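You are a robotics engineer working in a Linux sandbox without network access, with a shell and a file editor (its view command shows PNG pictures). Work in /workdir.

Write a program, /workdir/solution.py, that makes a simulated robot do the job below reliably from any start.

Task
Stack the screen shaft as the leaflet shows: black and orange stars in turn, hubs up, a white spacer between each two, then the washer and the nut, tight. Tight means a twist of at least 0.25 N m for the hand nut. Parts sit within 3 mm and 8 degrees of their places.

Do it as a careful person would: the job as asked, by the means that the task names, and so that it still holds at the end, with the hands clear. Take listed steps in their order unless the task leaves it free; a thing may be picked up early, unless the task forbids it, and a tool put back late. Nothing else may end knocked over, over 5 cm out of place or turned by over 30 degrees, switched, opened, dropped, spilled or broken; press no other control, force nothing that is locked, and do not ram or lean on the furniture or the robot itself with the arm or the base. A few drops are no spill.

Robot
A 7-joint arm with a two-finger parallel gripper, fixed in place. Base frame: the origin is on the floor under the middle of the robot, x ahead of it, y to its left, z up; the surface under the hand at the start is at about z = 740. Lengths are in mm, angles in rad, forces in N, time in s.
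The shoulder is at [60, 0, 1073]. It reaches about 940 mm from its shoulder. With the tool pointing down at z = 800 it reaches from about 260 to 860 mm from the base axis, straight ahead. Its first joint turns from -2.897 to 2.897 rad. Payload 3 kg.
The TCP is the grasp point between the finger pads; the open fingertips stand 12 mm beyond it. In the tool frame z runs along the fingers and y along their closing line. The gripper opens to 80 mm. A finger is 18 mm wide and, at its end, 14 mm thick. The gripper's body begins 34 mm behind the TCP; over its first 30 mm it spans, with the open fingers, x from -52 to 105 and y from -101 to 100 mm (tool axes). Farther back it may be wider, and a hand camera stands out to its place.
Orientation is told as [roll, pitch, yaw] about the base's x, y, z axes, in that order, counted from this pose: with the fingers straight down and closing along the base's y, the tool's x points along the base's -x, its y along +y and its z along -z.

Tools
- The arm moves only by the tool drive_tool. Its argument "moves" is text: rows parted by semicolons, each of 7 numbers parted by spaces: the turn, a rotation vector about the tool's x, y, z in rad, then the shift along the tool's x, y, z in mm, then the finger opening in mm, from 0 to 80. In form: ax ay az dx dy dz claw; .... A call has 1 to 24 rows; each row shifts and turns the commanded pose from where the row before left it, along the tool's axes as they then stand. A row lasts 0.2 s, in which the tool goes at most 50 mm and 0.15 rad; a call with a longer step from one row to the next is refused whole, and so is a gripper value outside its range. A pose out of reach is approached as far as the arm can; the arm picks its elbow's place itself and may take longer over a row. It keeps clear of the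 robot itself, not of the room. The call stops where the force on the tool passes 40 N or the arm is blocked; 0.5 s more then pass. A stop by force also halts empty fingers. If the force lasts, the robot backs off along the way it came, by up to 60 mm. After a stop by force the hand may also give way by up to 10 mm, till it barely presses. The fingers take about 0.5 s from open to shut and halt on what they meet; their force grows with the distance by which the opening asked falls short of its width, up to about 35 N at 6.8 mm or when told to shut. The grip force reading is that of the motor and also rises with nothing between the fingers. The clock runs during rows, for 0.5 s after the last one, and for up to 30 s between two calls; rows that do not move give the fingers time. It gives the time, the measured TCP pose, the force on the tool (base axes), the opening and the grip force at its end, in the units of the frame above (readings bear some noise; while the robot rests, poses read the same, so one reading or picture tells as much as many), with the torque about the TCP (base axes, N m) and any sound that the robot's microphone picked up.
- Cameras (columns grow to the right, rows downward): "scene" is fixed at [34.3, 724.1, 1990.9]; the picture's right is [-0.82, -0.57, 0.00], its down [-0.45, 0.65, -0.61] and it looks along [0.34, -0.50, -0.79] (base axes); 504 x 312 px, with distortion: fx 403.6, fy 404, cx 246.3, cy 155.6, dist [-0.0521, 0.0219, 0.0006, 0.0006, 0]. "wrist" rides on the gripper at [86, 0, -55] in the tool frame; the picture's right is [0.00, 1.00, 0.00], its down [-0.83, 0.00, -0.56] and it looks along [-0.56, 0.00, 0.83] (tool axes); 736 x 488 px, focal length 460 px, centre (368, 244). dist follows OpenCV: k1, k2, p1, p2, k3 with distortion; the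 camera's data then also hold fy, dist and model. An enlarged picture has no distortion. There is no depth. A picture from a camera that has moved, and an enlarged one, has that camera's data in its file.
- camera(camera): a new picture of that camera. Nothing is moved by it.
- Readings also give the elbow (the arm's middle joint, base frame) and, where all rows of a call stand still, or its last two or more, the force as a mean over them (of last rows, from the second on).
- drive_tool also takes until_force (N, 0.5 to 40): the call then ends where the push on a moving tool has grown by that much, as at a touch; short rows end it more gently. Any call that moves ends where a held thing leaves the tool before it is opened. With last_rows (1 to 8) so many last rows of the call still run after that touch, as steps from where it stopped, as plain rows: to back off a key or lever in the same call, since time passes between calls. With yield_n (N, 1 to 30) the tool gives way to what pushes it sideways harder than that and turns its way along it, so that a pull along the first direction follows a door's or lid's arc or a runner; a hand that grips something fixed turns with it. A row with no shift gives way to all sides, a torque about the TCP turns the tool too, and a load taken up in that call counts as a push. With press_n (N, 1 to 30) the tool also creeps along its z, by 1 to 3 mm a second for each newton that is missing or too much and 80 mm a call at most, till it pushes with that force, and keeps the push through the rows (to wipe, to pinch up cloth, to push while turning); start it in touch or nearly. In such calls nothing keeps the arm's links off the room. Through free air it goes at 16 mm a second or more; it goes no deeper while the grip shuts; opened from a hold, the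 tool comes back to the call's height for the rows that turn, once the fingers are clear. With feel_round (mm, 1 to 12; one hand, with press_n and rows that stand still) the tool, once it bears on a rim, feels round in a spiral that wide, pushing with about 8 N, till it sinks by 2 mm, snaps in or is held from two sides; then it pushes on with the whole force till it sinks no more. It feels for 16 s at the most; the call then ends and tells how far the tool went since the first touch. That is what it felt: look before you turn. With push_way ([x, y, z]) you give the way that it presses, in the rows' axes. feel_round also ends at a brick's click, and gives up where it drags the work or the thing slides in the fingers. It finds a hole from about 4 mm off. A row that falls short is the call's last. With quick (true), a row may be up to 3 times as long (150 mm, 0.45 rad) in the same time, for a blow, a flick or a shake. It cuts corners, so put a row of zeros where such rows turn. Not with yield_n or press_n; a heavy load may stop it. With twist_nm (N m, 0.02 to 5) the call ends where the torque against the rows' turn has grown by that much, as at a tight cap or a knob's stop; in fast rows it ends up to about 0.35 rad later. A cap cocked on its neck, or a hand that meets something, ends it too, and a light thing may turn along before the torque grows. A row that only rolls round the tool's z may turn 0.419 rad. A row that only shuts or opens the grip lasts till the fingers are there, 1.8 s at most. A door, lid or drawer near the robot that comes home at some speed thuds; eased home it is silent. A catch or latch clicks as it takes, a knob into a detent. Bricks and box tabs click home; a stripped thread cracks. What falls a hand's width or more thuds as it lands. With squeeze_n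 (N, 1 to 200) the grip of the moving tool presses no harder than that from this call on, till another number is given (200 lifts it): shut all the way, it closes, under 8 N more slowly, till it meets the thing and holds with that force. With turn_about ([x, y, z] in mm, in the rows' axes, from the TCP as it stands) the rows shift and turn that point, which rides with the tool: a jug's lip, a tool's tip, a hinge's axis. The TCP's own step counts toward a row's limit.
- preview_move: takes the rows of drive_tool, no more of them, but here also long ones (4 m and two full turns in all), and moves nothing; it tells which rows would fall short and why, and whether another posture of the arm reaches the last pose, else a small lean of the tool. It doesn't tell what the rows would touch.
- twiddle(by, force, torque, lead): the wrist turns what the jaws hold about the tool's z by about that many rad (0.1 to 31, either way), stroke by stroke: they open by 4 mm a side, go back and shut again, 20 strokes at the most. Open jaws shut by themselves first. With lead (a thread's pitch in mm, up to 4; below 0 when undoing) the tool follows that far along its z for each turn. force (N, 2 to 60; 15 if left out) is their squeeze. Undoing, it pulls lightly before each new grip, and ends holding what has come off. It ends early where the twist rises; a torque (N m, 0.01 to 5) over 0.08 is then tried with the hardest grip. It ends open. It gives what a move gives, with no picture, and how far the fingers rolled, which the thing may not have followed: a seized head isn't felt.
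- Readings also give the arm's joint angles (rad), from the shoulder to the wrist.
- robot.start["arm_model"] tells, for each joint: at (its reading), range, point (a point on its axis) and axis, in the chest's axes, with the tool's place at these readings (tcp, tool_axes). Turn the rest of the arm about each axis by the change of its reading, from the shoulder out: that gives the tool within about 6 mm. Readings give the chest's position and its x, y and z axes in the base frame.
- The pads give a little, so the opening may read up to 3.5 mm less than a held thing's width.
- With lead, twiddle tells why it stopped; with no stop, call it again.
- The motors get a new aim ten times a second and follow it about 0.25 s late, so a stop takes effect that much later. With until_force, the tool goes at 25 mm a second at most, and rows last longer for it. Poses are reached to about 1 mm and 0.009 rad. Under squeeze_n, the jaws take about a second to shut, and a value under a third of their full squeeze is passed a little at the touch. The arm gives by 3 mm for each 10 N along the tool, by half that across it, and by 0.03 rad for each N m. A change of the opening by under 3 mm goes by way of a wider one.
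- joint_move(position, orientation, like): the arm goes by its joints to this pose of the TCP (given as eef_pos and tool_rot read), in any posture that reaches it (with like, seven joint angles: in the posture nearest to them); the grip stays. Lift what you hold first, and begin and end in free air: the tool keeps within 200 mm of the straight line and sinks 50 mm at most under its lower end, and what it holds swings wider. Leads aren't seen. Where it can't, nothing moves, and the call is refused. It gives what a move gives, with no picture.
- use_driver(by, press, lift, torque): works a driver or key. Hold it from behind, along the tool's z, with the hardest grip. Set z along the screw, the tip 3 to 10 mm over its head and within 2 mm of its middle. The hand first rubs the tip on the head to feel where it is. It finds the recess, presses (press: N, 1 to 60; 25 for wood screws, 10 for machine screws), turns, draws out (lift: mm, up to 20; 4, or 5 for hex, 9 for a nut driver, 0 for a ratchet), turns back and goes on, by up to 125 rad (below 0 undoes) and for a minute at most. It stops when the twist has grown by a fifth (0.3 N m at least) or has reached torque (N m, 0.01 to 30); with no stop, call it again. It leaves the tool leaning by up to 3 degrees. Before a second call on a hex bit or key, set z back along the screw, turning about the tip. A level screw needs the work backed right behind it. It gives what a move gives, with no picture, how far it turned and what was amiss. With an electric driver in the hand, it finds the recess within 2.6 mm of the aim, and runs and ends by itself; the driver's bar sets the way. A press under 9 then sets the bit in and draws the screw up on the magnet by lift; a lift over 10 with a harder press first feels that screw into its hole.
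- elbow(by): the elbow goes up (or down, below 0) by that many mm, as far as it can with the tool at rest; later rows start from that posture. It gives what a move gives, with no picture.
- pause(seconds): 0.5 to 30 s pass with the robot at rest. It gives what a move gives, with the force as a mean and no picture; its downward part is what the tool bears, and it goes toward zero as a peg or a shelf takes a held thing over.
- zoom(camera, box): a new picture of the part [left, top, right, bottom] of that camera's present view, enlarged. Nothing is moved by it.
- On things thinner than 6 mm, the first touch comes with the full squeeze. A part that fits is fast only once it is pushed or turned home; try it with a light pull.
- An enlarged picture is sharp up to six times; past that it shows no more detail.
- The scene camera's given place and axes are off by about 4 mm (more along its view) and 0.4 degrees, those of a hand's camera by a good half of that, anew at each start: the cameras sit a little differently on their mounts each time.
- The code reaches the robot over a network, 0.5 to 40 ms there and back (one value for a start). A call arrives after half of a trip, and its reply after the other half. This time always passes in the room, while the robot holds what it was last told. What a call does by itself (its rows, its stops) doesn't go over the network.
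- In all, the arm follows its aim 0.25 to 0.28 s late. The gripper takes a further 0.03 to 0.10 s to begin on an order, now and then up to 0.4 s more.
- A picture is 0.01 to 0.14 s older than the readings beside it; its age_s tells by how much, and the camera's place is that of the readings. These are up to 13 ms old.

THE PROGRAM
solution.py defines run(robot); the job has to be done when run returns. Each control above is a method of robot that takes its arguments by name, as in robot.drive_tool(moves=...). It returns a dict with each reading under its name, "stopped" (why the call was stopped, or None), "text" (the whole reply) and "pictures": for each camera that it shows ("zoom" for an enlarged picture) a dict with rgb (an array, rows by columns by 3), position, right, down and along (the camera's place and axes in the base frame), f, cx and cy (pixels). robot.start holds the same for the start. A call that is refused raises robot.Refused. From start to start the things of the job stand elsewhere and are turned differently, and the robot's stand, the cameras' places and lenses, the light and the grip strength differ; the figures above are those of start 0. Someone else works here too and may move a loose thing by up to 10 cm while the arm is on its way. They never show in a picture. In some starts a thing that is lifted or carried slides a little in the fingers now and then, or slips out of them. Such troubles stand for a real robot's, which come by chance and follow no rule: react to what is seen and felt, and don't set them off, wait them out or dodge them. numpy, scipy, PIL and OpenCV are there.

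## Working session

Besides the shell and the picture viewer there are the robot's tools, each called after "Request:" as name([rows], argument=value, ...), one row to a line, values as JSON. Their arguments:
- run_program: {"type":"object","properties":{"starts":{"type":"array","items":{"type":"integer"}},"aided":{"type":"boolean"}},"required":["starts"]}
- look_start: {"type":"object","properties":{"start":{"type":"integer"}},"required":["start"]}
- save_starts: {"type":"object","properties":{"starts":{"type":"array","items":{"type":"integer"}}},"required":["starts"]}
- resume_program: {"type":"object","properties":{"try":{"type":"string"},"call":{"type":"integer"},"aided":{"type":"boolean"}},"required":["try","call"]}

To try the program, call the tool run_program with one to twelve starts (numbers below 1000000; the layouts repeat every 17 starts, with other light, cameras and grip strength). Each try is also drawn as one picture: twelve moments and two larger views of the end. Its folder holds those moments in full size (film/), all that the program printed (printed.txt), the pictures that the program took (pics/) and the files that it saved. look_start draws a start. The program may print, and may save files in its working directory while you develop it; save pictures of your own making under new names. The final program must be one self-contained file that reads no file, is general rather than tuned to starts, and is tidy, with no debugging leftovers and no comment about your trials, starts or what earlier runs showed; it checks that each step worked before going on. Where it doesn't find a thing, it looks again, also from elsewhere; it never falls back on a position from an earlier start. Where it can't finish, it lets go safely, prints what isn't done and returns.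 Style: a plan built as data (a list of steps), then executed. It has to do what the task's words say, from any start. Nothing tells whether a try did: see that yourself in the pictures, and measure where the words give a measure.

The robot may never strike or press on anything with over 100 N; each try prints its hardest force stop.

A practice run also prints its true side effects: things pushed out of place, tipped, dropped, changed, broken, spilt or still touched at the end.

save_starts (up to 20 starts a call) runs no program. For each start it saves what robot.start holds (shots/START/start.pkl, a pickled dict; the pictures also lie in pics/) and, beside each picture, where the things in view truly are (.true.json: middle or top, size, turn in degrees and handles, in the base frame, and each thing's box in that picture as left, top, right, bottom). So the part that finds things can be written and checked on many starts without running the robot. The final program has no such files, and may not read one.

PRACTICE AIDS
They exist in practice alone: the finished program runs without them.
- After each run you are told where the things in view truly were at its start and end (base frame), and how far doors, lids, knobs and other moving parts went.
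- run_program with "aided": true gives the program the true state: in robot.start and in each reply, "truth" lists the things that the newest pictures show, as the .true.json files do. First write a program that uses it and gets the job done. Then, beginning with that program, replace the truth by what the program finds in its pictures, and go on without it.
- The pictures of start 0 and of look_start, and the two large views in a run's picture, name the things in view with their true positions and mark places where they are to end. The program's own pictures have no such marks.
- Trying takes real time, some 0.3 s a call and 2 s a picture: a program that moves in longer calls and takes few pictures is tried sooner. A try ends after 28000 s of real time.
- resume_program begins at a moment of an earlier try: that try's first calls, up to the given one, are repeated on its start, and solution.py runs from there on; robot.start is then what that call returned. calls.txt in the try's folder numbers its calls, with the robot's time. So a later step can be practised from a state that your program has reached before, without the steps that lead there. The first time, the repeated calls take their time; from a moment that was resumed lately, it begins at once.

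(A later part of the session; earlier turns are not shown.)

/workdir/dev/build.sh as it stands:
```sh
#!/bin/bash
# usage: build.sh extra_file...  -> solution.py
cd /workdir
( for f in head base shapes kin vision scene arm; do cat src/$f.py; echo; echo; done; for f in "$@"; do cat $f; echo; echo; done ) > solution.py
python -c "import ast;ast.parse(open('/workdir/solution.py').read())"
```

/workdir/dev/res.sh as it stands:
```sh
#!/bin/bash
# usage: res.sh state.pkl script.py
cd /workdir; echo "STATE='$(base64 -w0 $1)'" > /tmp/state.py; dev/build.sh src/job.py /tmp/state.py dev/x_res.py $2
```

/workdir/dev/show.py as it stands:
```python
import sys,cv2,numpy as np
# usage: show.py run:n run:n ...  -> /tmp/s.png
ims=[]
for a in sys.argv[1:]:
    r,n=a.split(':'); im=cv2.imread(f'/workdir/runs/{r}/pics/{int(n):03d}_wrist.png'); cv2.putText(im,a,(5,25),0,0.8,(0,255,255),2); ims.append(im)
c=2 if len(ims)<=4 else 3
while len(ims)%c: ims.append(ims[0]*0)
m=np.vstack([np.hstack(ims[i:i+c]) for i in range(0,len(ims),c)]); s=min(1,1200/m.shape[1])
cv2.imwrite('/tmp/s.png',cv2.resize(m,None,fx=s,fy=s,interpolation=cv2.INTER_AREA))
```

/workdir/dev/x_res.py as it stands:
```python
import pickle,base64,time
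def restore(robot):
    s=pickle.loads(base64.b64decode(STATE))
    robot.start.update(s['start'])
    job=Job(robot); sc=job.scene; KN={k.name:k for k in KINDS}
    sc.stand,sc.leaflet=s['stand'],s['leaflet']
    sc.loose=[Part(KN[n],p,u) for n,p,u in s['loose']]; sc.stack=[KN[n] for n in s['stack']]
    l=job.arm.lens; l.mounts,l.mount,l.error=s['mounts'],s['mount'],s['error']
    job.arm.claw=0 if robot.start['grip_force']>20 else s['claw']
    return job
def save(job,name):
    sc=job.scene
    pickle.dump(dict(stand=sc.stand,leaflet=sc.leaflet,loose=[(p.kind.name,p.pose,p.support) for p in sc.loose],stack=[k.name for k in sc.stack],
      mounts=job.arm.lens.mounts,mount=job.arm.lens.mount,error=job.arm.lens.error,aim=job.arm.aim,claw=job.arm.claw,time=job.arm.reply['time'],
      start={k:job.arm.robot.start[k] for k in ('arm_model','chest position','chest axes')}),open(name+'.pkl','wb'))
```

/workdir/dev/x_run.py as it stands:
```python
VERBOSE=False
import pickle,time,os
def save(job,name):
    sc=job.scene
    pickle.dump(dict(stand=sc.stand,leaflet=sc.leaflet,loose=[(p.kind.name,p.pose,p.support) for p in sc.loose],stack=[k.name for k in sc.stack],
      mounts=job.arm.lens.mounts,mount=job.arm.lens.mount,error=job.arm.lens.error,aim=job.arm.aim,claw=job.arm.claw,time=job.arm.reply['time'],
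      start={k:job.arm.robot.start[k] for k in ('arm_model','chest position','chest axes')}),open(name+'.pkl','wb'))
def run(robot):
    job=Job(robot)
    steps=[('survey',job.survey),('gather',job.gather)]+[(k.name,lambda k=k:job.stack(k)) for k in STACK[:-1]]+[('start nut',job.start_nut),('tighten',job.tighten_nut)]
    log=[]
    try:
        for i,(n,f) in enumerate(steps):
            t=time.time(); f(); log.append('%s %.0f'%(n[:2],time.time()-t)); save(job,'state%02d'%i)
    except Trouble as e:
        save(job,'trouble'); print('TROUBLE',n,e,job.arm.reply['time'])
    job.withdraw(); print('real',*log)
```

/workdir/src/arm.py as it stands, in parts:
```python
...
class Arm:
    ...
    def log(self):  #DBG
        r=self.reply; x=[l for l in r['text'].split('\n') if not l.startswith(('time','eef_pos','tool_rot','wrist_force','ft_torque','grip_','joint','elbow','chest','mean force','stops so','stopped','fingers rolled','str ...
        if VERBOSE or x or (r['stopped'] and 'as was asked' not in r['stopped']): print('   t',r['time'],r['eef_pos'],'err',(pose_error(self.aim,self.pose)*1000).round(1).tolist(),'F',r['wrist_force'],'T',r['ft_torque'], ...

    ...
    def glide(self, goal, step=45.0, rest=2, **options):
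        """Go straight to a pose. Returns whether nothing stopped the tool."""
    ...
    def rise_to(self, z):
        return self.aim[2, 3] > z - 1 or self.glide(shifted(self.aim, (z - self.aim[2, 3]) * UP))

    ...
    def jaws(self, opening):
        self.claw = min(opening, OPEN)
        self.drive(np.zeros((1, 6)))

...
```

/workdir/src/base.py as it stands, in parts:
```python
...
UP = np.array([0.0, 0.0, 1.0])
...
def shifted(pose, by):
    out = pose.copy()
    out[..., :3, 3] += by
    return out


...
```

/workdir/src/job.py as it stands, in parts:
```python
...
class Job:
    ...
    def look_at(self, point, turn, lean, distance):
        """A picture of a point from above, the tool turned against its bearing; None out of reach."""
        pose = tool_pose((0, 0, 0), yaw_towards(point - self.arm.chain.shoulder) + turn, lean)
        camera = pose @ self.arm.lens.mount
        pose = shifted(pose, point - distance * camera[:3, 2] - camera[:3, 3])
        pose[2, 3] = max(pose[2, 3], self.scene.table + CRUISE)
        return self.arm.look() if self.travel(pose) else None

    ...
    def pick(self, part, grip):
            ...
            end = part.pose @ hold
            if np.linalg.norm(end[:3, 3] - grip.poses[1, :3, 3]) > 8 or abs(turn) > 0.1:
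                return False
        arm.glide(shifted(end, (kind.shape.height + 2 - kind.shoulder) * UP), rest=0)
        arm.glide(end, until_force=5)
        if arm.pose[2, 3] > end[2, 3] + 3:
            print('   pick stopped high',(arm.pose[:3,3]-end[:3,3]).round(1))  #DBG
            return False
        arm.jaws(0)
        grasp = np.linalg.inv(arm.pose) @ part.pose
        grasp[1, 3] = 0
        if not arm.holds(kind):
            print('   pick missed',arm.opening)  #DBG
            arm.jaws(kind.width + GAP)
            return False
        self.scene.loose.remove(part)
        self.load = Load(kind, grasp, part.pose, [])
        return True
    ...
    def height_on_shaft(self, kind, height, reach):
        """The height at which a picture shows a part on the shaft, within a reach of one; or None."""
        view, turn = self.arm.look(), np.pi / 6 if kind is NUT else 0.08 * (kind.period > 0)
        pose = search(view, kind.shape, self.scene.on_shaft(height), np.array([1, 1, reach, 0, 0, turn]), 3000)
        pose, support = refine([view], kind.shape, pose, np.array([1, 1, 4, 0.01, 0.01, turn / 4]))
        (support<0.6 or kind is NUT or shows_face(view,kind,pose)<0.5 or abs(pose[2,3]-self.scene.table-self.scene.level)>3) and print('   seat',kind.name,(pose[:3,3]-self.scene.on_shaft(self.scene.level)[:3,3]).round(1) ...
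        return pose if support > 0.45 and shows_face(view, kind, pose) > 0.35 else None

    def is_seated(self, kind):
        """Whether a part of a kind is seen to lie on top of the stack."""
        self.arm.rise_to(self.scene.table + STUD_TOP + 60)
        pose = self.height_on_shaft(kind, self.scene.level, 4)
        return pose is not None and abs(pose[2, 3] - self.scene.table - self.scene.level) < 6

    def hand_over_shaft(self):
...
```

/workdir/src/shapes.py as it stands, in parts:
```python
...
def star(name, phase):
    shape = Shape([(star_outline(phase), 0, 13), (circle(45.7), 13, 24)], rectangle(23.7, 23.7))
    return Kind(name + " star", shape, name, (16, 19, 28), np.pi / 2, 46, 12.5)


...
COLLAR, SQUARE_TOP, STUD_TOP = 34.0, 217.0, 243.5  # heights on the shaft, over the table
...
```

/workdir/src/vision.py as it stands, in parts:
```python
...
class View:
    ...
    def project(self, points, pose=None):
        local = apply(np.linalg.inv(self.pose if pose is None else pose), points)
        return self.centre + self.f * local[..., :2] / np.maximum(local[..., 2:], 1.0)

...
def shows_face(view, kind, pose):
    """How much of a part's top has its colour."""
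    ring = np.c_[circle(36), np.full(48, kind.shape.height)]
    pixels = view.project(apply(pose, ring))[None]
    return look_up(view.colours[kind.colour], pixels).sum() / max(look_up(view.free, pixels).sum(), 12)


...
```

View /tmp/s.png

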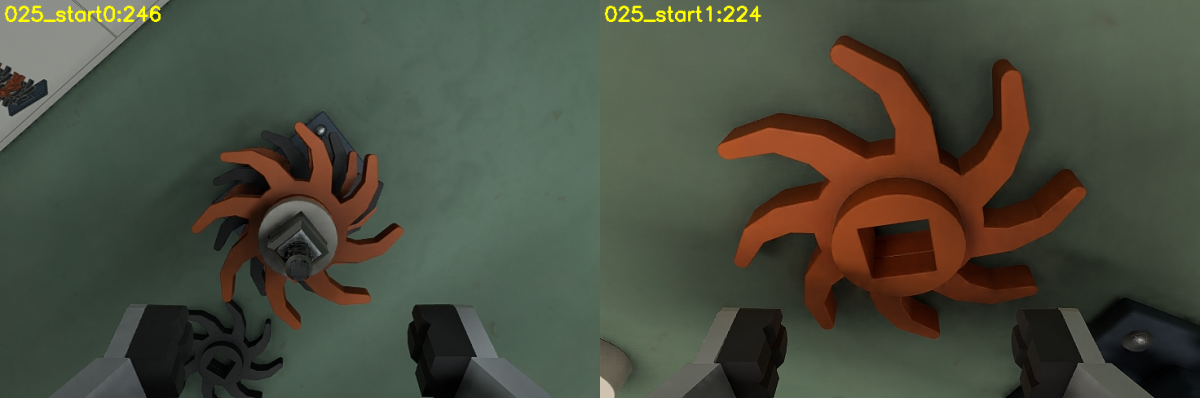

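```bash
cd /workdir; python - <<'E'
s=open('src/job.py').read()
s=s.replace("return pose if support > 0.45 and shows_face(view, kind, pose) > 0.35 else None","return pose if support > 0.45 else None")
s=s.replace(" or shows_face(view,kind,pose)<0.5 or"," or")
s=s.replace('''        self.arm.rise_to(self.scene.table + STUD_TOP + 60)
        pose = self.height_on_shaft(kind, self.scene.level, 4)
        return pose is not None and abs(pose[2, 3] - self.scene.table - self.scene.level) < 6
''','''        for height in (60, 25, 100):
            self.arm.glide(shifted(self.arm.aim, (self.scene.table + STUD_TOP + height - self.arm.aim[2, 3]) * UP))
            pose = self.height_on_shaft(kind, self.scene.level, 4)
            if pose is not None and abs(pose[2, 3] - self.scene.table - self.scene.level) < 6:
                return True
        return False
''')
s=s.replace('''        arm.jaws(0)
        grasp = np''','''        z0=arm.pose[2,3]-end[2,3]; st=arm.reply['stopped']  #DBG
        arm.jaws(0)
        print('   pick',kind.name,'dz %.1f'%z0,bool(st),arm.opening,arm.reply['wrist_force'],arm.reply['time'])  #DBG
        grasp = np''')
open('src/job.py','w').write(s)
s=open('src/shapes.py').read()
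s=s.replace("np.pi / 2, 46, 12.5)","np.pi / 2, 46, 13.5)")
open('src/shapes.py','w').write(s)
s=open('dev/x_run.py').read()
s=s.replace("def save(",'''import builtins
np.set_printoptions(suppress=True)
def print(*a,**k):
    builtins.print(*a,**k,file=open('log.txt','a'))
    if str(a[0]).startswith(('TROUBLE','The ')): builtins.print(*a)
def save(''',1)
open('dev/x_run.py','w').write(s)
E
dev/build.sh src/job.py dev/x_run.py
```

```text
(no output)
```

Request:
run_program(starts=[5,6,7,8,9,10,11,12,13,14,15,16])

```text
start 5: the program ran to its end; ended at 694 s after 347 calls; force stops 1, the hardest at 40 N; side effects: none; picture: runs/026_start5/film.png
truly, at the start (base frame, mm): screen star middle [448.0, 202.0, 752.0], turned -100.0 degrees; star spacer middle [705.0, 21.0, 748.0], turned -63.0 degrees; screen star middle [444.0, -135.0, 752.0], turned -54.0 degrees; star spacer middle [614.0, -161.0, 748.0], turned -111.0 degrees; screen star middle [502.0, -333.0, 752.0], turned -121.0 degrees; star spacer middle [709.0, -242.0, 748.0], turned -47.0 degrees; screen star middle [535.0, 416.0, 752.0], turned -106.0 degrees; star spacer middle [807.0, -213.0, 748.0], turned -76.0 degrees; screen star middle [712.0, 295.0, 752.0], turned 79.0 degrees; end washer middle [680.0, 92.0, 745.0], turned -90.0 degrees; hand nut middle [746.0, 448.0, 750.0], turned -104.0 degrees
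truly, at the end (base frame, mm): screen star middle [590.0, 50.0, 945.0], turned -92.0 degrees; screen star middle [590.0, 50.0, 826.0], turned -1.0 degrees; screen star middle [590.0, 50.0, 786.0], turned -90.0 degrees; screen star middle [590.0, 50.0, 905.0], turned 179.0 degrees; screen star middle [590.0, 50.0, 865.0], turned 89.0 degrees; end washer middle [591.0, 49.0, 962.0], turned -91.0 degrees; hand nut middle [590.0, 50.0, 977.0], turned -155.0 degrees; leaflet middle [919.0, 50.0, 873.0], turned -90.0 degrees
The nut holds 0.53 N m, 0.7 mm from its place.

start 6: the program ran to its end; ended at 645 s after 334 calls; force stops 0; side effects: none; picture: runs/026_start6/film.png
truly, at the start (base frame, mm): screen star middle [450.0, 10.0, 752.0], turned 89.0 degrees; star spacer middle [608.0, -296.0, 748.0], turned -95.0 degrees; screen star middle [461.0, -265.0, 752.0], turned -38.0 degrees; star spacer middle [740.0, -231.0, 748.0], turned -158.0 degrees; screen star middle [450.0, -480.0, 752.0], turned 45.0 degrees; star spacer middle [687.0, -302.0, 748.0], turned -14.0 degrees; screen star middle [499.0, 245.0, 752.0], turned -69.0 degrees; star spacer middle [802.0, -367.0, 748.0], turned -116.0 degrees; screen star middle [701.0, 122.0, 752.0], turned -51.0 degrees; end washer middle [726.0, -72.0, 745.0], turned -36.0 degrees; hand nut middle [703.0, 289.0, 750.0], turned -113.0 degrees
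truly, at the end (base frame, mm): screen star middle [590.0, -100.0, 945.0], turned 88.0 degrees; screen star middle [590.0, -101.0, 905.0], turned -2.0 degrees; screen star middle [590.0, -100.0, 865.0], turned 89.0 degrees; screen star middle [589.0, -100.0, 826.0], turned -90.0 degrees; screen star middle [590.0, -100.0, 786.0], turned -90.0 degrees; end washer middle [589.0, -100.0, 962.0], turned -35.0 degrees; hand nut middle [590.0, -100.0, 977.0], turned 127.0 degrees; leaflet middle [919.0, -58.0, 873.0], turned -91.0 degrees
The nut holds 0.45 N m, 0.1 mm from its place.

start 7: the program ran to its end; ended at 614 s after 294 calls; force stops 0; side effects: none; picture: runs/026_start7/film.png
truly, at the start (base frame, mm): screen star middle [532.0, 41.0, 752.0], turned 131.0 degrees; star spacer middle [721.0, -241.0, 748.0], turned -78.0 degrees; screen star middle [567.0, -283.0, 752.0], turned -57.0 degrees; star spacer middle [711.0, -323.0, 748.0], turned -135.0 degrees; screen star middle [525.0, -460.0, 752.0], turned 95.0 degrees; star spacer middle [671.0, -450.0, 748.0], turned -12.0 degrees; screen star middle [616.0, 301.0, 752.0], turned -76.0 degrees; star spacer middle [744.0, -485.0, 748.0], turned -122.0 degrees; screen star middle [847.0, 124.0, 752.0], turned -29.0 degrees; end washer middle [759.0, -108.0, 745.0], turned -114.0 degrees; hand nut middle [703.0, 164.0, 750.0], turned 167.0 degrees
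truly, at the end (base frame, mm): screen star middle [640.0, -100.0, 945.0], turned 88.0 degrees; screen star middle [640.0, -100.0, 905.0], turned -1.0 degrees; screen star middle [640.0, -100.0, 786.0], turned -180.0 degrees; screen star middle [639.0, -101.0, 826.0], turned -90.0 degrees; screen star middle [640.0, -100.0, 866.0], turned -91.0 degrees; end washer middle [640.0, -100.0, 962.0], turned -116.0 degrees; hand nut middle [640.0, -100.0, 977.0], turned 87.0 degrees; leaflet middle [932.0, -198.0, 873.0], turned -98.0 degrees
The nut holds 0.47 N m, 0.2 mm from its place.

start 8: the program ran to its end; ended at 616 s after 300 calls; force stops 0; side effects: none; picture: runs/026_start8/film.png
truly, at the start (base frame, mm): screen star middle [519.0, 130.0, 752.0], turned -105.0 degrees; star spacer middle [686.0, -198.0, 748.0], turned -100.0 degrees; screen star middle [539.0, -218.0, 752.0], turned -86.0 degrees; star spacer middle [758.0, -272.0, 748.0], turned -119.0 degrees; screen star middle [540.0, -425.0, 752.0], turned -137.0 degrees; star spacer middle [663.0, -284.0, 748.0], turned -61.0 degrees; screen star middle [575.0, 328.0, 752.0], turned -105.0 degrees; star spacer middle [756.0, -474.0, 748.0], turned -84.0 degrees; screen star middle [755.0, 160.0, 752.0], turned -178.0 degrees; end washer middle [767.0, 15.0, 745.0], turned -110.0 degrees; hand nut middle [803.0, 314.0, 750.0], turned -69.0 degrees
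truly, at the end (base frame, mm): screen star middle [640.0, -51.0, 945.0], turned -91.0 degrees; screen star middle [640.0, -50.0, 905.0], turned -91.0 degrees; screen star middle [640.0, -50.0, 866.0], turned -91.0 degrees; screen star middle [640.0, -50.0, 826.0], turned 180.0 degrees; screen star middle [640.0, -50.0, 786.0], turned 180.0 degrees; end washer middle [640.0, -50.0, 962.0], turned -114.0 degrees; hand nut middle [640.0, -50.0, 977.0], turned -149.0 degrees; leaflet middle [943.0, -5.0, 873.0], turned -91.0 degrees
The nut holds 0.48 N m, 0.2 mm from its place.

start 9: the program ran to its end; ended at 118 s after 58 calls; force stops 0; side effects: none; picture: runs/026_start9/film.png
truly, at the start (base frame, mm): screen star middle [483.0, 116.0, 752.0], turned -96.0 degrees; star spacer middle [715.0, -192.0, 748.0], turned -46.0 degrees; screen star middle [483.0, -184.0, 752.0], turned -53.0 degrees; star spacer middle [745.0, -273.0, 748.0], turned -115.0 degrees; screen star middle [527.0, -444.0, 752.0], turned -92.0 degrees; star spacer middle [862.0, -329.0, 748.0], turned -154.0 degrees; screen star middle [480.0, 307.0, 752.0], turned -103.0 degrees; star spacer middle [827.0, -436.0, 748.0], turned -58.0 degrees; screen star middle [698.0, 152.0, 752.0], turned -59.0 degrees; end washer middle [757.0, -43.0, 745.0], turned -53.0 degrees; hand nut middle [730.0, 326.0, 750.0], turned -87.0 degrees
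truly, at the end (base frame, mm): screen star middle [483.0, 116.0, 752.0], turned -96.0 degrees; screen star middle [527.0, -444.0, 752.0], turned -92.0 degrees; star spacer middle [398.0, -579.0, 748.0], turned 169.0 degrees; star spacer middle [803.0, -529.0, 748.0], turned -59.0 degrees; screen star middle [698.0, 152.0, 752.0], turned -59.0 degrees; end washer middle [649.0, -308.0, 745.0], turned -79.0 degrees; hand nut middle [730.0, 326.0, 750.0], turned -87.0 degrees
TROUBLE gather the arm cannot get at the spacer 113.9

start 10: the program ran to its end; ended at 712 s after 349 calls; force stops 0; side effects: none; picture: runs/026_start10/film.png
truly, at the start (base frame, mm): screen star middle [538.0, 174.0, 752.0], turned -56.0 degrees; star spacer middle [847.0, -54.0, 748.0], turned -58.0 degrees; screen star middle [626.0, -164.0, 752.0], turned -178.0 degrees; star spacer middle [757.0, -139.0, 748.0], turned -147.0 degrees; screen star middle [551.0, -331.0, 752.0], turned 179.0 degrees; star spacer middle [762.0, -281.0, 748.0], turned -18.0 degrees; screen star middle [629.0, 366.0, 752.0], turned -73.0 degrees; star spacer middle [741.0, -404.0, 748.0], turned -116.0 degrees; screen star middle [775.0, 179.0, 752.0], turned -53.0 degrees; end washer middle [852.0, 28.0, 745.0], turned -81.0 degrees; hand nut middle [782.0, 329.0, 750.0], turned -64.0 degrees
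truly, at the end (base frame, mm): screen star middle [690.0, 0.0, 865.0], turned -91.0 degrees; screen star middle [690.0, 0.0, 826.0], turned 179.0 degrees; screen star middle [690.0, 0.0, 945.0], turned 178.0 degrees; screen star middle [690.0, 0.0, 905.0], turned -91.0 degrees; screen star middle [690.0, 0.0, 786.0], turned -90.0 degrees; end washer middle [690.0, 1.0, 962.0], turned -87.0 degrees; hand nut middle [690.0, 0.0, 977.0], turned -163.0 degrees; leaflet middle [1019.0, 0.0, 873.0], turned -90.0 degrees
The washer slipped from the fingers.
The black star slipped from the fingers.
The nut holds 0.56 N m, -0.1 mm from its place.

start 11: the program ran to its end; ended at 652 s after 305 calls; force stops 0; side effects: none; picture: runs/026_start11/film.png
truly, at the start (base frame, mm): screen star middle [584.0, 230.0, 752.0], turned -65.0 degrees; star spacer middle [798.0, 10.0, 748.0], turned -100.0 degrees; screen star middle [571.0, -140.0, 752.0], turned -64.0 degrees; star spacer middle [710.0, -156.0, 748.0], turned -98.0 degrees; screen star middle [641.0, -338.0, 752.0], turned -125.0 degrees; star spacer middle [800.0, -161.0, 748.0], turned -54.0 degrees; screen star middle [599.0, 399.0, 752.0], turned -91.0 degrees; star spacer middle [783.0, -277.0, 748.0], turned 5.0 degrees; screen star middle [839.0, 272.0, 752.0], turned -49.0 degrees; end washer middle [795.0, 92.0, 745.0], turned -68.0 degrees; hand nut middle [728.0, 481.0, 750.0], turned -122.0 degrees
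truly, at the end (base frame, mm): screen star middle [690.0, 50.0, 945.0], turned -92.0 degrees; screen star middle [690.0, 50.0, 826.0], turned 0.0 degrees; screen star middle [690.0, 50.0, 866.0], turned -91.0 degrees; screen star middle [690.0, 50.0, 905.0], turned -91.0 degrees; screen star middle [690.0, 50.0, 786.0], turned -90.0 degrees; end washer middle [690.0, 50.0, 962.0], turned -70.0 degrees; hand nut middle [690.0, 50.0, 977.0], turned 153.0 degrees; leaflet middle [986.0, -70.0, 873.0], turned -99.0 degrees
The nut holds 0.63 N m, 0.6 mm from its place.

start 12: the program ran to its end; ended at 601 s after 288 calls; force stops 0; side effects: none; picture: runs/026_start12/film.png
truly, at the start (base frame, mm): screen star middle [419.0, 180.0, 752.0], turned -92.0 degrees; star spacer middle [700.0, -23.0, 748.0], turned -68.0 degrees; screen star middle [452.0, -93.0, 752.0], turned -90.0 degrees; star spacer middle [589.0, -42.0, 748.0], turned -110.0 degrees; screen star middle [553.0, -305.0, 752.0], turned -92.0 degrees; star spacer middle [749.0, -170.0, 748.0], turned -53.0 degrees; screen star middle [507.0, 470.0, 752.0], turned -118.0 degrees; star spacer middle [739.0, -299.0, 748.0], turned -105.0 degrees; screen star middle [701.0, 315.0, 752.0], turned -36.0 degrees; end washer middle [726.0, 176.0, 745.0], turned -115.0 degrees; hand nut middle [696.0, 443.0, 750.0], turned -96.0 degrees
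truly, at the end (base frame, mm): screen star middle [590.0, 100.0, 866.0], turned -91.0 degrees; screen star middle [590.0, 100.0, 905.0], turned -92.0 degrees; screen star middle [590.0, 100.0, 945.0], turned -92.0 degrees; screen star middle [590.0, 100.0, 826.0], turned 179.0 degrees; screen star middle [590.0, 99.0, 786.0], turned -90.0 degrees; end washer middle [589.0, 99.0, 962.0], turned -117.0 degrees; hand nut middle [590.0, 100.0, 977.0], turned -146.0 degrees; leaflet middle [920.0, 90.0, 873.0], turned -92.0 degrees
The nut holds 0.49 N m, 0.5 mm from its place.

start 13: the program ran to its end; ended at 603 s after 306 calls; force stops 0; side effects: none; picture: runs/026_start13/film.png
truly, at the start (base frame, mm): screen star middle [481.0, 125.0, 752.0], turned -59.0 degrees; star spacer middle [618.0, -160.0, 748.0], turned -90.0 degrees; screen star middle [461.0, -150.0, 752.0], turned -74.0 degrees; star spacer middle [743.0, -202.0, 748.0], turned -45.0 degrees; screen star middle [539.0, -340.0, 752.0], turned -113.0 degrees; star spacer middle [715.0, -297.0, 748.0], turned -23.0 degrees; screen star middle [512.0, 381.0, 752.0], turned -81.0 degrees; star spacer middle [855.0, -347.0, 748.0], turned -87.0 degrees; screen star middle [759.0, 245.0, 752.0], turned -73.0 degrees; end washer middle [799.0, 90.0, 745.0], turned -95.0 degrees; hand nut middle [737.0, 405.0, 750.0], turned -121.0 degrees
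truly, at the end (base frame, mm): screen star middle [640.0, 0.0, 945.0], turned -93.0 degrees; screen star middle [640.0, 0.0, 905.0], turned -92.0 degrees; screen star middle [640.0, 0.0, 786.0], turned -90.0 degrees; screen star middle [640.0, 0.0, 826.0], turned -91.0 degrees; screen star middle [640.0, 0.0, 866.0], turned -91.0 degrees; end washer middle [639.0, 0.0, 962.0], turned -99.0 degrees; hand nut middle [640.0, 0.0, 977.0], turned 147.0 degrees; leaflet middle [955.0, -90.0, 873.0], turned -86.0 degrees
The nut holds 0.46 N m, 0.3 mm from its place.

start 14: the program ran to its end; ended at 595 s after 288 calls; force stops 0; side effects: none; picture: runs/026_start14/film.png
truly, at the start (base frame, mm): screen star middle [501.0, 90.0, 752.0], turned -108.0 degrees; star spacer middle [640.0, -185.0, 748.0], turned -78.0 degrees; screen star middle [506.0, -152.0, 752.0], turned -83.0 degrees; star spacer middle [788.0, -95.0, 748.0], turned -82.0 degrees; screen star middle [528.0, -333.0, 752.0], turned -86.0 degrees; star spacer middle [639.0, -300.0, 748.0], turned -23.0 degrees; screen star middle [528.0, 384.0, 752.0], turned -70.0 degrees; star spacer middle [713.0, -372.0, 748.0], turned 95.0 degrees; screen star middle [760.0, 231.0, 752.0], turned -43.0 degrees; end washer middle [760.0, 49.0, 745.0], turned -87.0 degrees; hand nut middle [608.0, 249.0, 750.0], turned -141.0 degrees
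truly, at the end (base frame, mm): screen star middle [640.0, 0.0, 945.0], turned -91.0 degrees; screen star middle [640.0, 0.0, 826.0], turned -90.0 degrees; screen star middle [640.0, 0.0, 786.0], turned -90.0 degrees; screen star middle [639.0, 0.0, 905.0], turned -91.0 degrees; screen star middle [640.0, 0.0, 865.0], turned -90.0 degrees; end washer middle [639.0, -1.0, 962.0], turned -88.0 degrees; hand nut middle [640.0, 0.0, 977.0], turned 144.0 degrees; leaflet middle [961.0, -28.0, 873.0], turned -90.0 degrees
The nut holds 0.50 N m, -0.0 mm from its place.

start 15: the program ran to its end; ended at 495 s after 324 calls; force stops 0; side effects: none; picture: runs/026_start15/film.png
truly, at the start (base frame, mm): screen star middle [528.0, 156.0, 752.0], turned -76.0 degrees; star spacer middle [791.0, -28.0, 748.0], turned -69.0 degrees; screen star middle [640.0, -140.0, 752.0], turned -55.0 degrees; star spacer middle [790.0, -166.0, 748.0], turned -96.0 degrees; screen star middle [651.0, -337.0, 752.0], turned -132.0 degrees; star spacer middle [788.0, -236.0, 748.0], turned -63.0 degrees; screen star middle [586.0, 425.0, 752.0], turned -92.0 degrees; star spacer middle [786.0, -333.0, 748.0], turned -77.0 degrees; screen star middle [752.0, 273.0, 752.0], turned -70.0 degrees; end washer middle [788.0, 136.0, 745.0], turned -87.0 degrees; hand nut middle [881.0, 326.0, 750.0], turned -130.0 degrees
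truly, at the end (base frame, mm): screen star middle [690.0, 49.0, 946.0], turned -89.0 degrees; screen star middle [690.0, 49.0, 906.0], turned 1.0 degrees; screen star middle [690.0, 50.0, 866.0], turned -89.0 degrees; screen star middle [690.0, 50.0, 826.0], turned -90.0 degrees; screen star middle [690.0, 49.0, 786.0], turned -90.0 degrees; end washer middle [689.0, 50.0, 963.0], turned -109.0 degrees; hand nut middle [482.0, 565.0, 760.0], turned -106.0 degrees
The nut slipped from the fingers.
TROUBLE start nut not found: nut 491.6

start 16: the program ran to its end; ended at 662 s after 322 calls; force stops 0; side effects: none; picture: runs/026_start16/film.png
truly, at the start (base frame, mm): screen star middle [442.0, 93.0, 752.0], turned -108.0 degrees; star spacer middle [650.0, -128.0, 748.0], turned -62.0 degrees; screen star middle [488.0, -172.0, 752.0], turned -86.0 degrees; star spacer middle [682.0, -216.0, 748.0], turned -120.0 degrees; screen star middle [483.0, -340.0, 752.0], turned -89.0 degrees; star spacer middle [654.0, -307.0, 748.0], turned 151.0 degrees; screen star middle [463.0, 378.0, 752.0], turned -99.0 degrees; star spacer middle [636.0, -423.0, 748.0], turned -72.0 degrees; screen star middle [776.0, 232.0, 752.0], turned -16.0 degrees; end washer middle [689.0, 64.0, 745.0], turned -97.0 degrees; hand nut middle [595.0, 372.0, 750.0], turned -93.0 degrees
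truly, at the end (base frame, mm): screen star middle [590.0, 0.0, 945.0], turned -90.0 degrees; screen star middle [590.0, 0.0, 905.0], turned -91.0 degrees; screen star middle [590.0, 0.0, 866.0], turned -90.0 degrees; screen star middle [590.0, 0.0, 826.0], turned 180.0 degrees; screen star middle [590.0, -1.0, 786.0], turned 0.0 degrees; end washer middle [589.0, -1.0, 962.0], turned -87.0 degrees; hand nut middle [590.0, 0.0, 977.0], turned -153.0 degrees; leaflet middle [854.0, -116.0, 873.0], turned -88.0 degrees
The washer slipped from the fingers.
The spacer slipped from the fingers.
The nut holds 0.53 N m, 0.3 mm from its place.
```

```bash
cd /workdir; mkdir -p bak; cp -r src bak/src_026; grep -h -B3 -A3 "40 N" runs/026_start5/log.txt | cut -c1-230; echo; cat runs/026_start9/log.txt | cut -c1-200; echo; grep SLIP runs/026_*/log.txt | cut -c1-110; echo; grep "look" runs/026_*/log.txt | cut -c10-100; grep -h "^real" runs/026_*/log.txt | head -3
```

```text
   pick black star dz 2.1 False 44.7 [0.0, 0.3, -0.2] 274.3
   thread black star None [  2.1   0.  215.4] 185 [-1.0, -0.6, 1.3]
   thread black star {'press_n': 6, 'yield_n': 2} [  0.1  -0.5 184.6] 185 [0.0, 0.5, -0.5]
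   t 304.5 [711.4, -240.0, 752.3] err [0.0, 0.0, 0.0, 0.0, 0.0, 0.0] F [-0.3, 0.6, 0.4] T [0.05, -0.01, 0.04] w 56.2 stopped in row 1: the force on the tool passed its limit at 40 N (the readings are from after the stop); the comm
   pick spacer dz -1.3 False 56.2 [-0.3, 0.6, 0.4] 304.5
   pick missed 56.2
   pick spacer dz -0.5 False 42.8 [-0.3, -0.3, -0.6] 318.0

   calib n 48 mad 0.10 max 2.0 [-0.1 -0.1 -0.1  0.3]
stand [640.52 -49.68 739.05] -0.16 lens [-0.1 -1.1  0.9] bl 0.85 bl 0.81 or 0.91 or 0.92 sp 0.98 sp 0.98 sp 0.98 nu 0.93 sp 0.98 wa 0.78 bl 0.75
  bring out washer [758. -43.] room 1.31 slack 0.63 swing 3 cost 1.22 yaw 0.87 lean 0.30 [ 653. -308.]
   look washer [0.5 0.1] 0.61 54.6
   pick washer dz -0.7 False 48.5 [-0.4, -0.1, 0.7] 59.0
   held washer [-0.9 -0.   3.4] [-0.  -6.4 -0. ] 0.89 47.7
  bring out spacer [ 828. -437.] room 2.83 slack 0.37 swing 0 cost 2.16 yaw 2.48 lean 0.72 [ 304. -348.]
   look spacer [-3.7  8.5] 0.0 81.7
  bring out spacer [ 863. -329.] room 1.22 slack 0.27 swing 4 cost 3.10 yaw 3.07 lean 0.72 [ 396. -574.]
   look spacer [-2.   1.3] 0.0 90.7
  bring out spacer [ 861. -328.] room 1.21 slack 0.27 swing 4 cost 2.82 yaw 3.07 lean 0.72 [ 396. -574.]
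   pick spacer dz -0.8 False 42.4 [-0.3, -0.2, 0.5] 104.3
TROUBLE gather the arm cannot get at the spacer 113.9
real su 124

runs/026_start10/log.txt:   SLIP 89.8 [852.5, 25.1, 808.6] 0.2 27.3 stopped in row 2: the held thing left the 
runs/026_start10/log.txt:   SLIP 178.4 [563.6, -127.9, 1036.6] 0.3 27.6 stopped in row 5: the held thing left 
runs/026_start15/log.txt:   SLIP 459.2 [516.5, 551.9, 807.4] 29.2 0.0 None leg 0
runs/026_start16/log.txt:   SLIP 61.5 [568.2, 261.8, 803.6] 0.0 33.3 stopped in row 6: the held thing left the
runs/026_start16/log.txt:   SLIP 224.7 [681.6, -216.0, 804.2] 0.1 33.4 stopped in row 2: the held thing left t

start10/log.txt:   look black star [-13.6   3.3] 0.0 414.7
start15/log.txt:   look washer [-6.8 11.2] 0.0 409.1
start15/log.txt:   look washer [-0.4  8.5] 0.83 417.5
start5/log.txt:   look spacer [ 9.9 11.4] 0.0 229.7
start5/log.txt:   look nut [0.2 1. ] 0.66 456.9
start6/log.txt:   look black star [3.4 8.5] 0.0 246.2
start9/log.txt:   look washer [0.5 0.1] 0.61 54.6
start9/log.txt:   look spacer [-3.7  8.5] 0.0 81.7
start9/log.txt:   look spacer [-2.   1.3] 0.0 90.7
real su 126 ga 212 bl 70 sp 34 or 36 sp 36 bl 34 sp 39 or 42 sp 39 bl 47 wa 35 st 70 ti 267
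real su 160 ga 138 bl 39 sp 35 or 33 sp 32 bl 35 sp 36 or 36 sp 37 bl 36 wa 35 st 62 ti 249
real su 153 ga 106 bl 35 sp 32 or 34 sp 35 bl 36 sp 35 or 32 sp 31 bl 40 wa 35 st 59 ti 236
```

```bash
cd /workdir; python - <<'E'
import glob,re,collections,numpy as np
d=collections.defaultdict(list)
for f in glob.glob('runs/026_*/log.txt'):
    for l in open(f):
        m=re.match(r'\s+pick (.*) dz (\S+) (\w+) (\S+) \[(.*)\]',l)
        if m: d[m[1]].append((float(m[2]),m[3]=='True',float(m[4]),*map(float,m[5].split(','))))
for k,v in d.items():
    v=np.array(v); print(k,len(v),'dz',v[:,0].min(),np.median(v[:,0]),v[:,0].max(),'stopped',v[:,1].sum(),'w',v[:,2].min(),v[:,2].max(),'Fz max',v[:,5].max(),'Fxy',abs(v[:,3:5]).max())
E
grep -h "thread" runs/026_*/log.txt | awk '{print $2,$3,$4}' | sort | uniq -c; grep "pick stopped\|pick missed\|refused" runs/026_*/log.txt; grep -h "seat" runs/026_*/log.txt | grep -v nut | head -30; grep -h "^   t " runs/026_*/log.txt | grep -v "thud\|twist at\|held thing" | cut -c1-250
```

```text
washer 25 dz -1.8 0.0 1.3 stopped 0.0 w 48.1 49.6 Fz max 3.3 Fxy 1.5
spacer 57 dz -1.5 0.0 1.6 stopped 0.0 w 42.3 56.2 Fz max 1.0 Fxy 1.5
nut 18 dz -2.1 0.2 1.1 stopped 0.0 w 38.8 45.0 Fz max 0.5 Fxy 1.5
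black star 34 dz -1.7 0.1 2.1 stopped 0.0 w 44.3 45.4 Fz max 2.1 Fxy 1.6
orange star 22 dz -1.0 0.05 2.5 stopped 0.0 w 44.5 45.5 Fz max 1.3 Fxy 1.3
      7 black star None
      7 black star {'press_n':
      6 nut None [
     11 nut {'press_n': 6,
      4 orange star None
      6 orange star {'press_n':
     12 spacer None [
     14 spacer {'press_n': 6,
      1 washer None [
      2 washer {'press_n': 6,
runs/026_start5/log.txt:   pick missed 56.2
   seat spacer [-1.1  0.1  3.3] 0.64 0.62
   seat spacer [-0.4 -0.7  3.4] 0.65 0.61
   t 108.3 [691.9, -330.4, 1037.8] err [0.0, 0.0, 0.0, 0.0, 0.0, 0.0] F [-0.7, -0.2, -0.6] T [0.01, -0.01, -0.02] w 61.9 None ['out of reach, approached as far as the arm can: row 7 (row 7: the arm is stretched; short by 11.0 mm and 0.0 rad)']
   t 304.5 [711.4, -240.0, 752.3] err [0.0, 0.0, 0.0, 0.0, 0.0, 0.0] F [-0.3, 0.6, 0.4] T [0.05, -0.01, 0.04] w 56.2 stopped in row 1: the force on the tool passed its limit at 40 N (the readings are from after the stop); the commanded pose is now th
```

```bash
cd /workdir
tail -3 runs/026_start15/calls.txt; cat > /tmp/e.py <<'E'
VERBOSE=False
def run(robot):
    job=restore(robot); arm=job.arm; sc=job.scene; out=[]
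    p=np.array([482,565,760.])
    for turn,lean in ((0,0.15),(1.6,0.0),(-1.6,0.0),(3.0,0.0)):
        v=job.look_at(p,turn,lean,400)
        if v is None: print('none',turn); continue
        c=v.project(p[None])[0]; box=[int(c[0]-92),int(c[1]-61),int(c[0]+92),int(c[1]+61)]
        z=robot.zoom(camera='wrist',box=box)['pictures']['zoom']
        print(turn,box,z['rgb'].shape,z['f'],z['cx'],z['cy'],np.round(z['along']-v.given[:3,2],3),v.f)
        out.append((v.given,z))
    pickle.dump(out,open('zooms.pkl','wb'))
E
dev/res.sh runs/026_start15/trouble.pkl /tmp/e.py
```

```text
322 491.6 s joint_move
323 491.7 s camera
324 495.1 s drive_tool
```

Request:
resume_program(try="026_start15", call=324)

```text
start 15: the program ran to its end; ended at 504 s after 9 calls; force stops 1, the hardest at 40 N; side effects: none; picture: runs/027_start15/film.png
truly, at the start (base frame, mm): screen star middle [528.0, 156.0, 752.0], turned -76.0 degrees; star spacer middle [791.0, -28.0, 748.0], turned -69.0 degrees; screen star middle [640.0, -140.0, 752.0], turned -55.0 degrees; star spacer middle [790.0, -166.0, 748.0], turned -96.0 degrees; screen star middle [651.0, -337.0, 752.0], turned -132.0 degrees; star spacer middle [788.0, -236.0, 748.0], turned -63.0 degrees; screen star middle [586.0, 425.0, 752.0], turned -92.0 degrees; star spacer middle [786.0, -333.0, 748.0], turned -77.0 degrees; screen star middle [752.0, 273.0, 752.0], turned -70.0 degrees; end washer middle [788.0, 136.0, 745.0], turned -87.0 degrees; hand nut middle [881.0, 326.0, 750.0], turned -130.0 degrees
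truly, at the end (base frame, mm): screen star middle [690.0, 49.0, 946.0], turned -89.0 degrees; screen star middle [690.0, 50.0, 906.0], turned 0.0 degrees; screen star middle [690.0, 50.0, 866.0], turned -90.0 degrees; screen star middle [690.0, 50.0, 826.0], turned -90.0 degrees; screen star middle [690.0, 50.0, 786.0], turned -90.0 degrees; end washer middle [456.0, 477.0, 745.0], turned -47.0 degrees; hand nut middle [516.0, 550.0, 750.0], turned -101.0 degrees
0 [276, 166, 460, 288] (488, 736, 3) 1838.8 368.0 312.0 [0. 0. 0.] 459.7
1.6 [275, 152, 459, 274] (488, 736, 3) 1838.8 372.0 368.0 [ 0.  0. -0.] 459.7
-1.6 [274, 150, 458, 272] (488, 736, 3) 1838.8 376.0 376.0 [ 0. -0. -0.] 459.7
none 3.0
```

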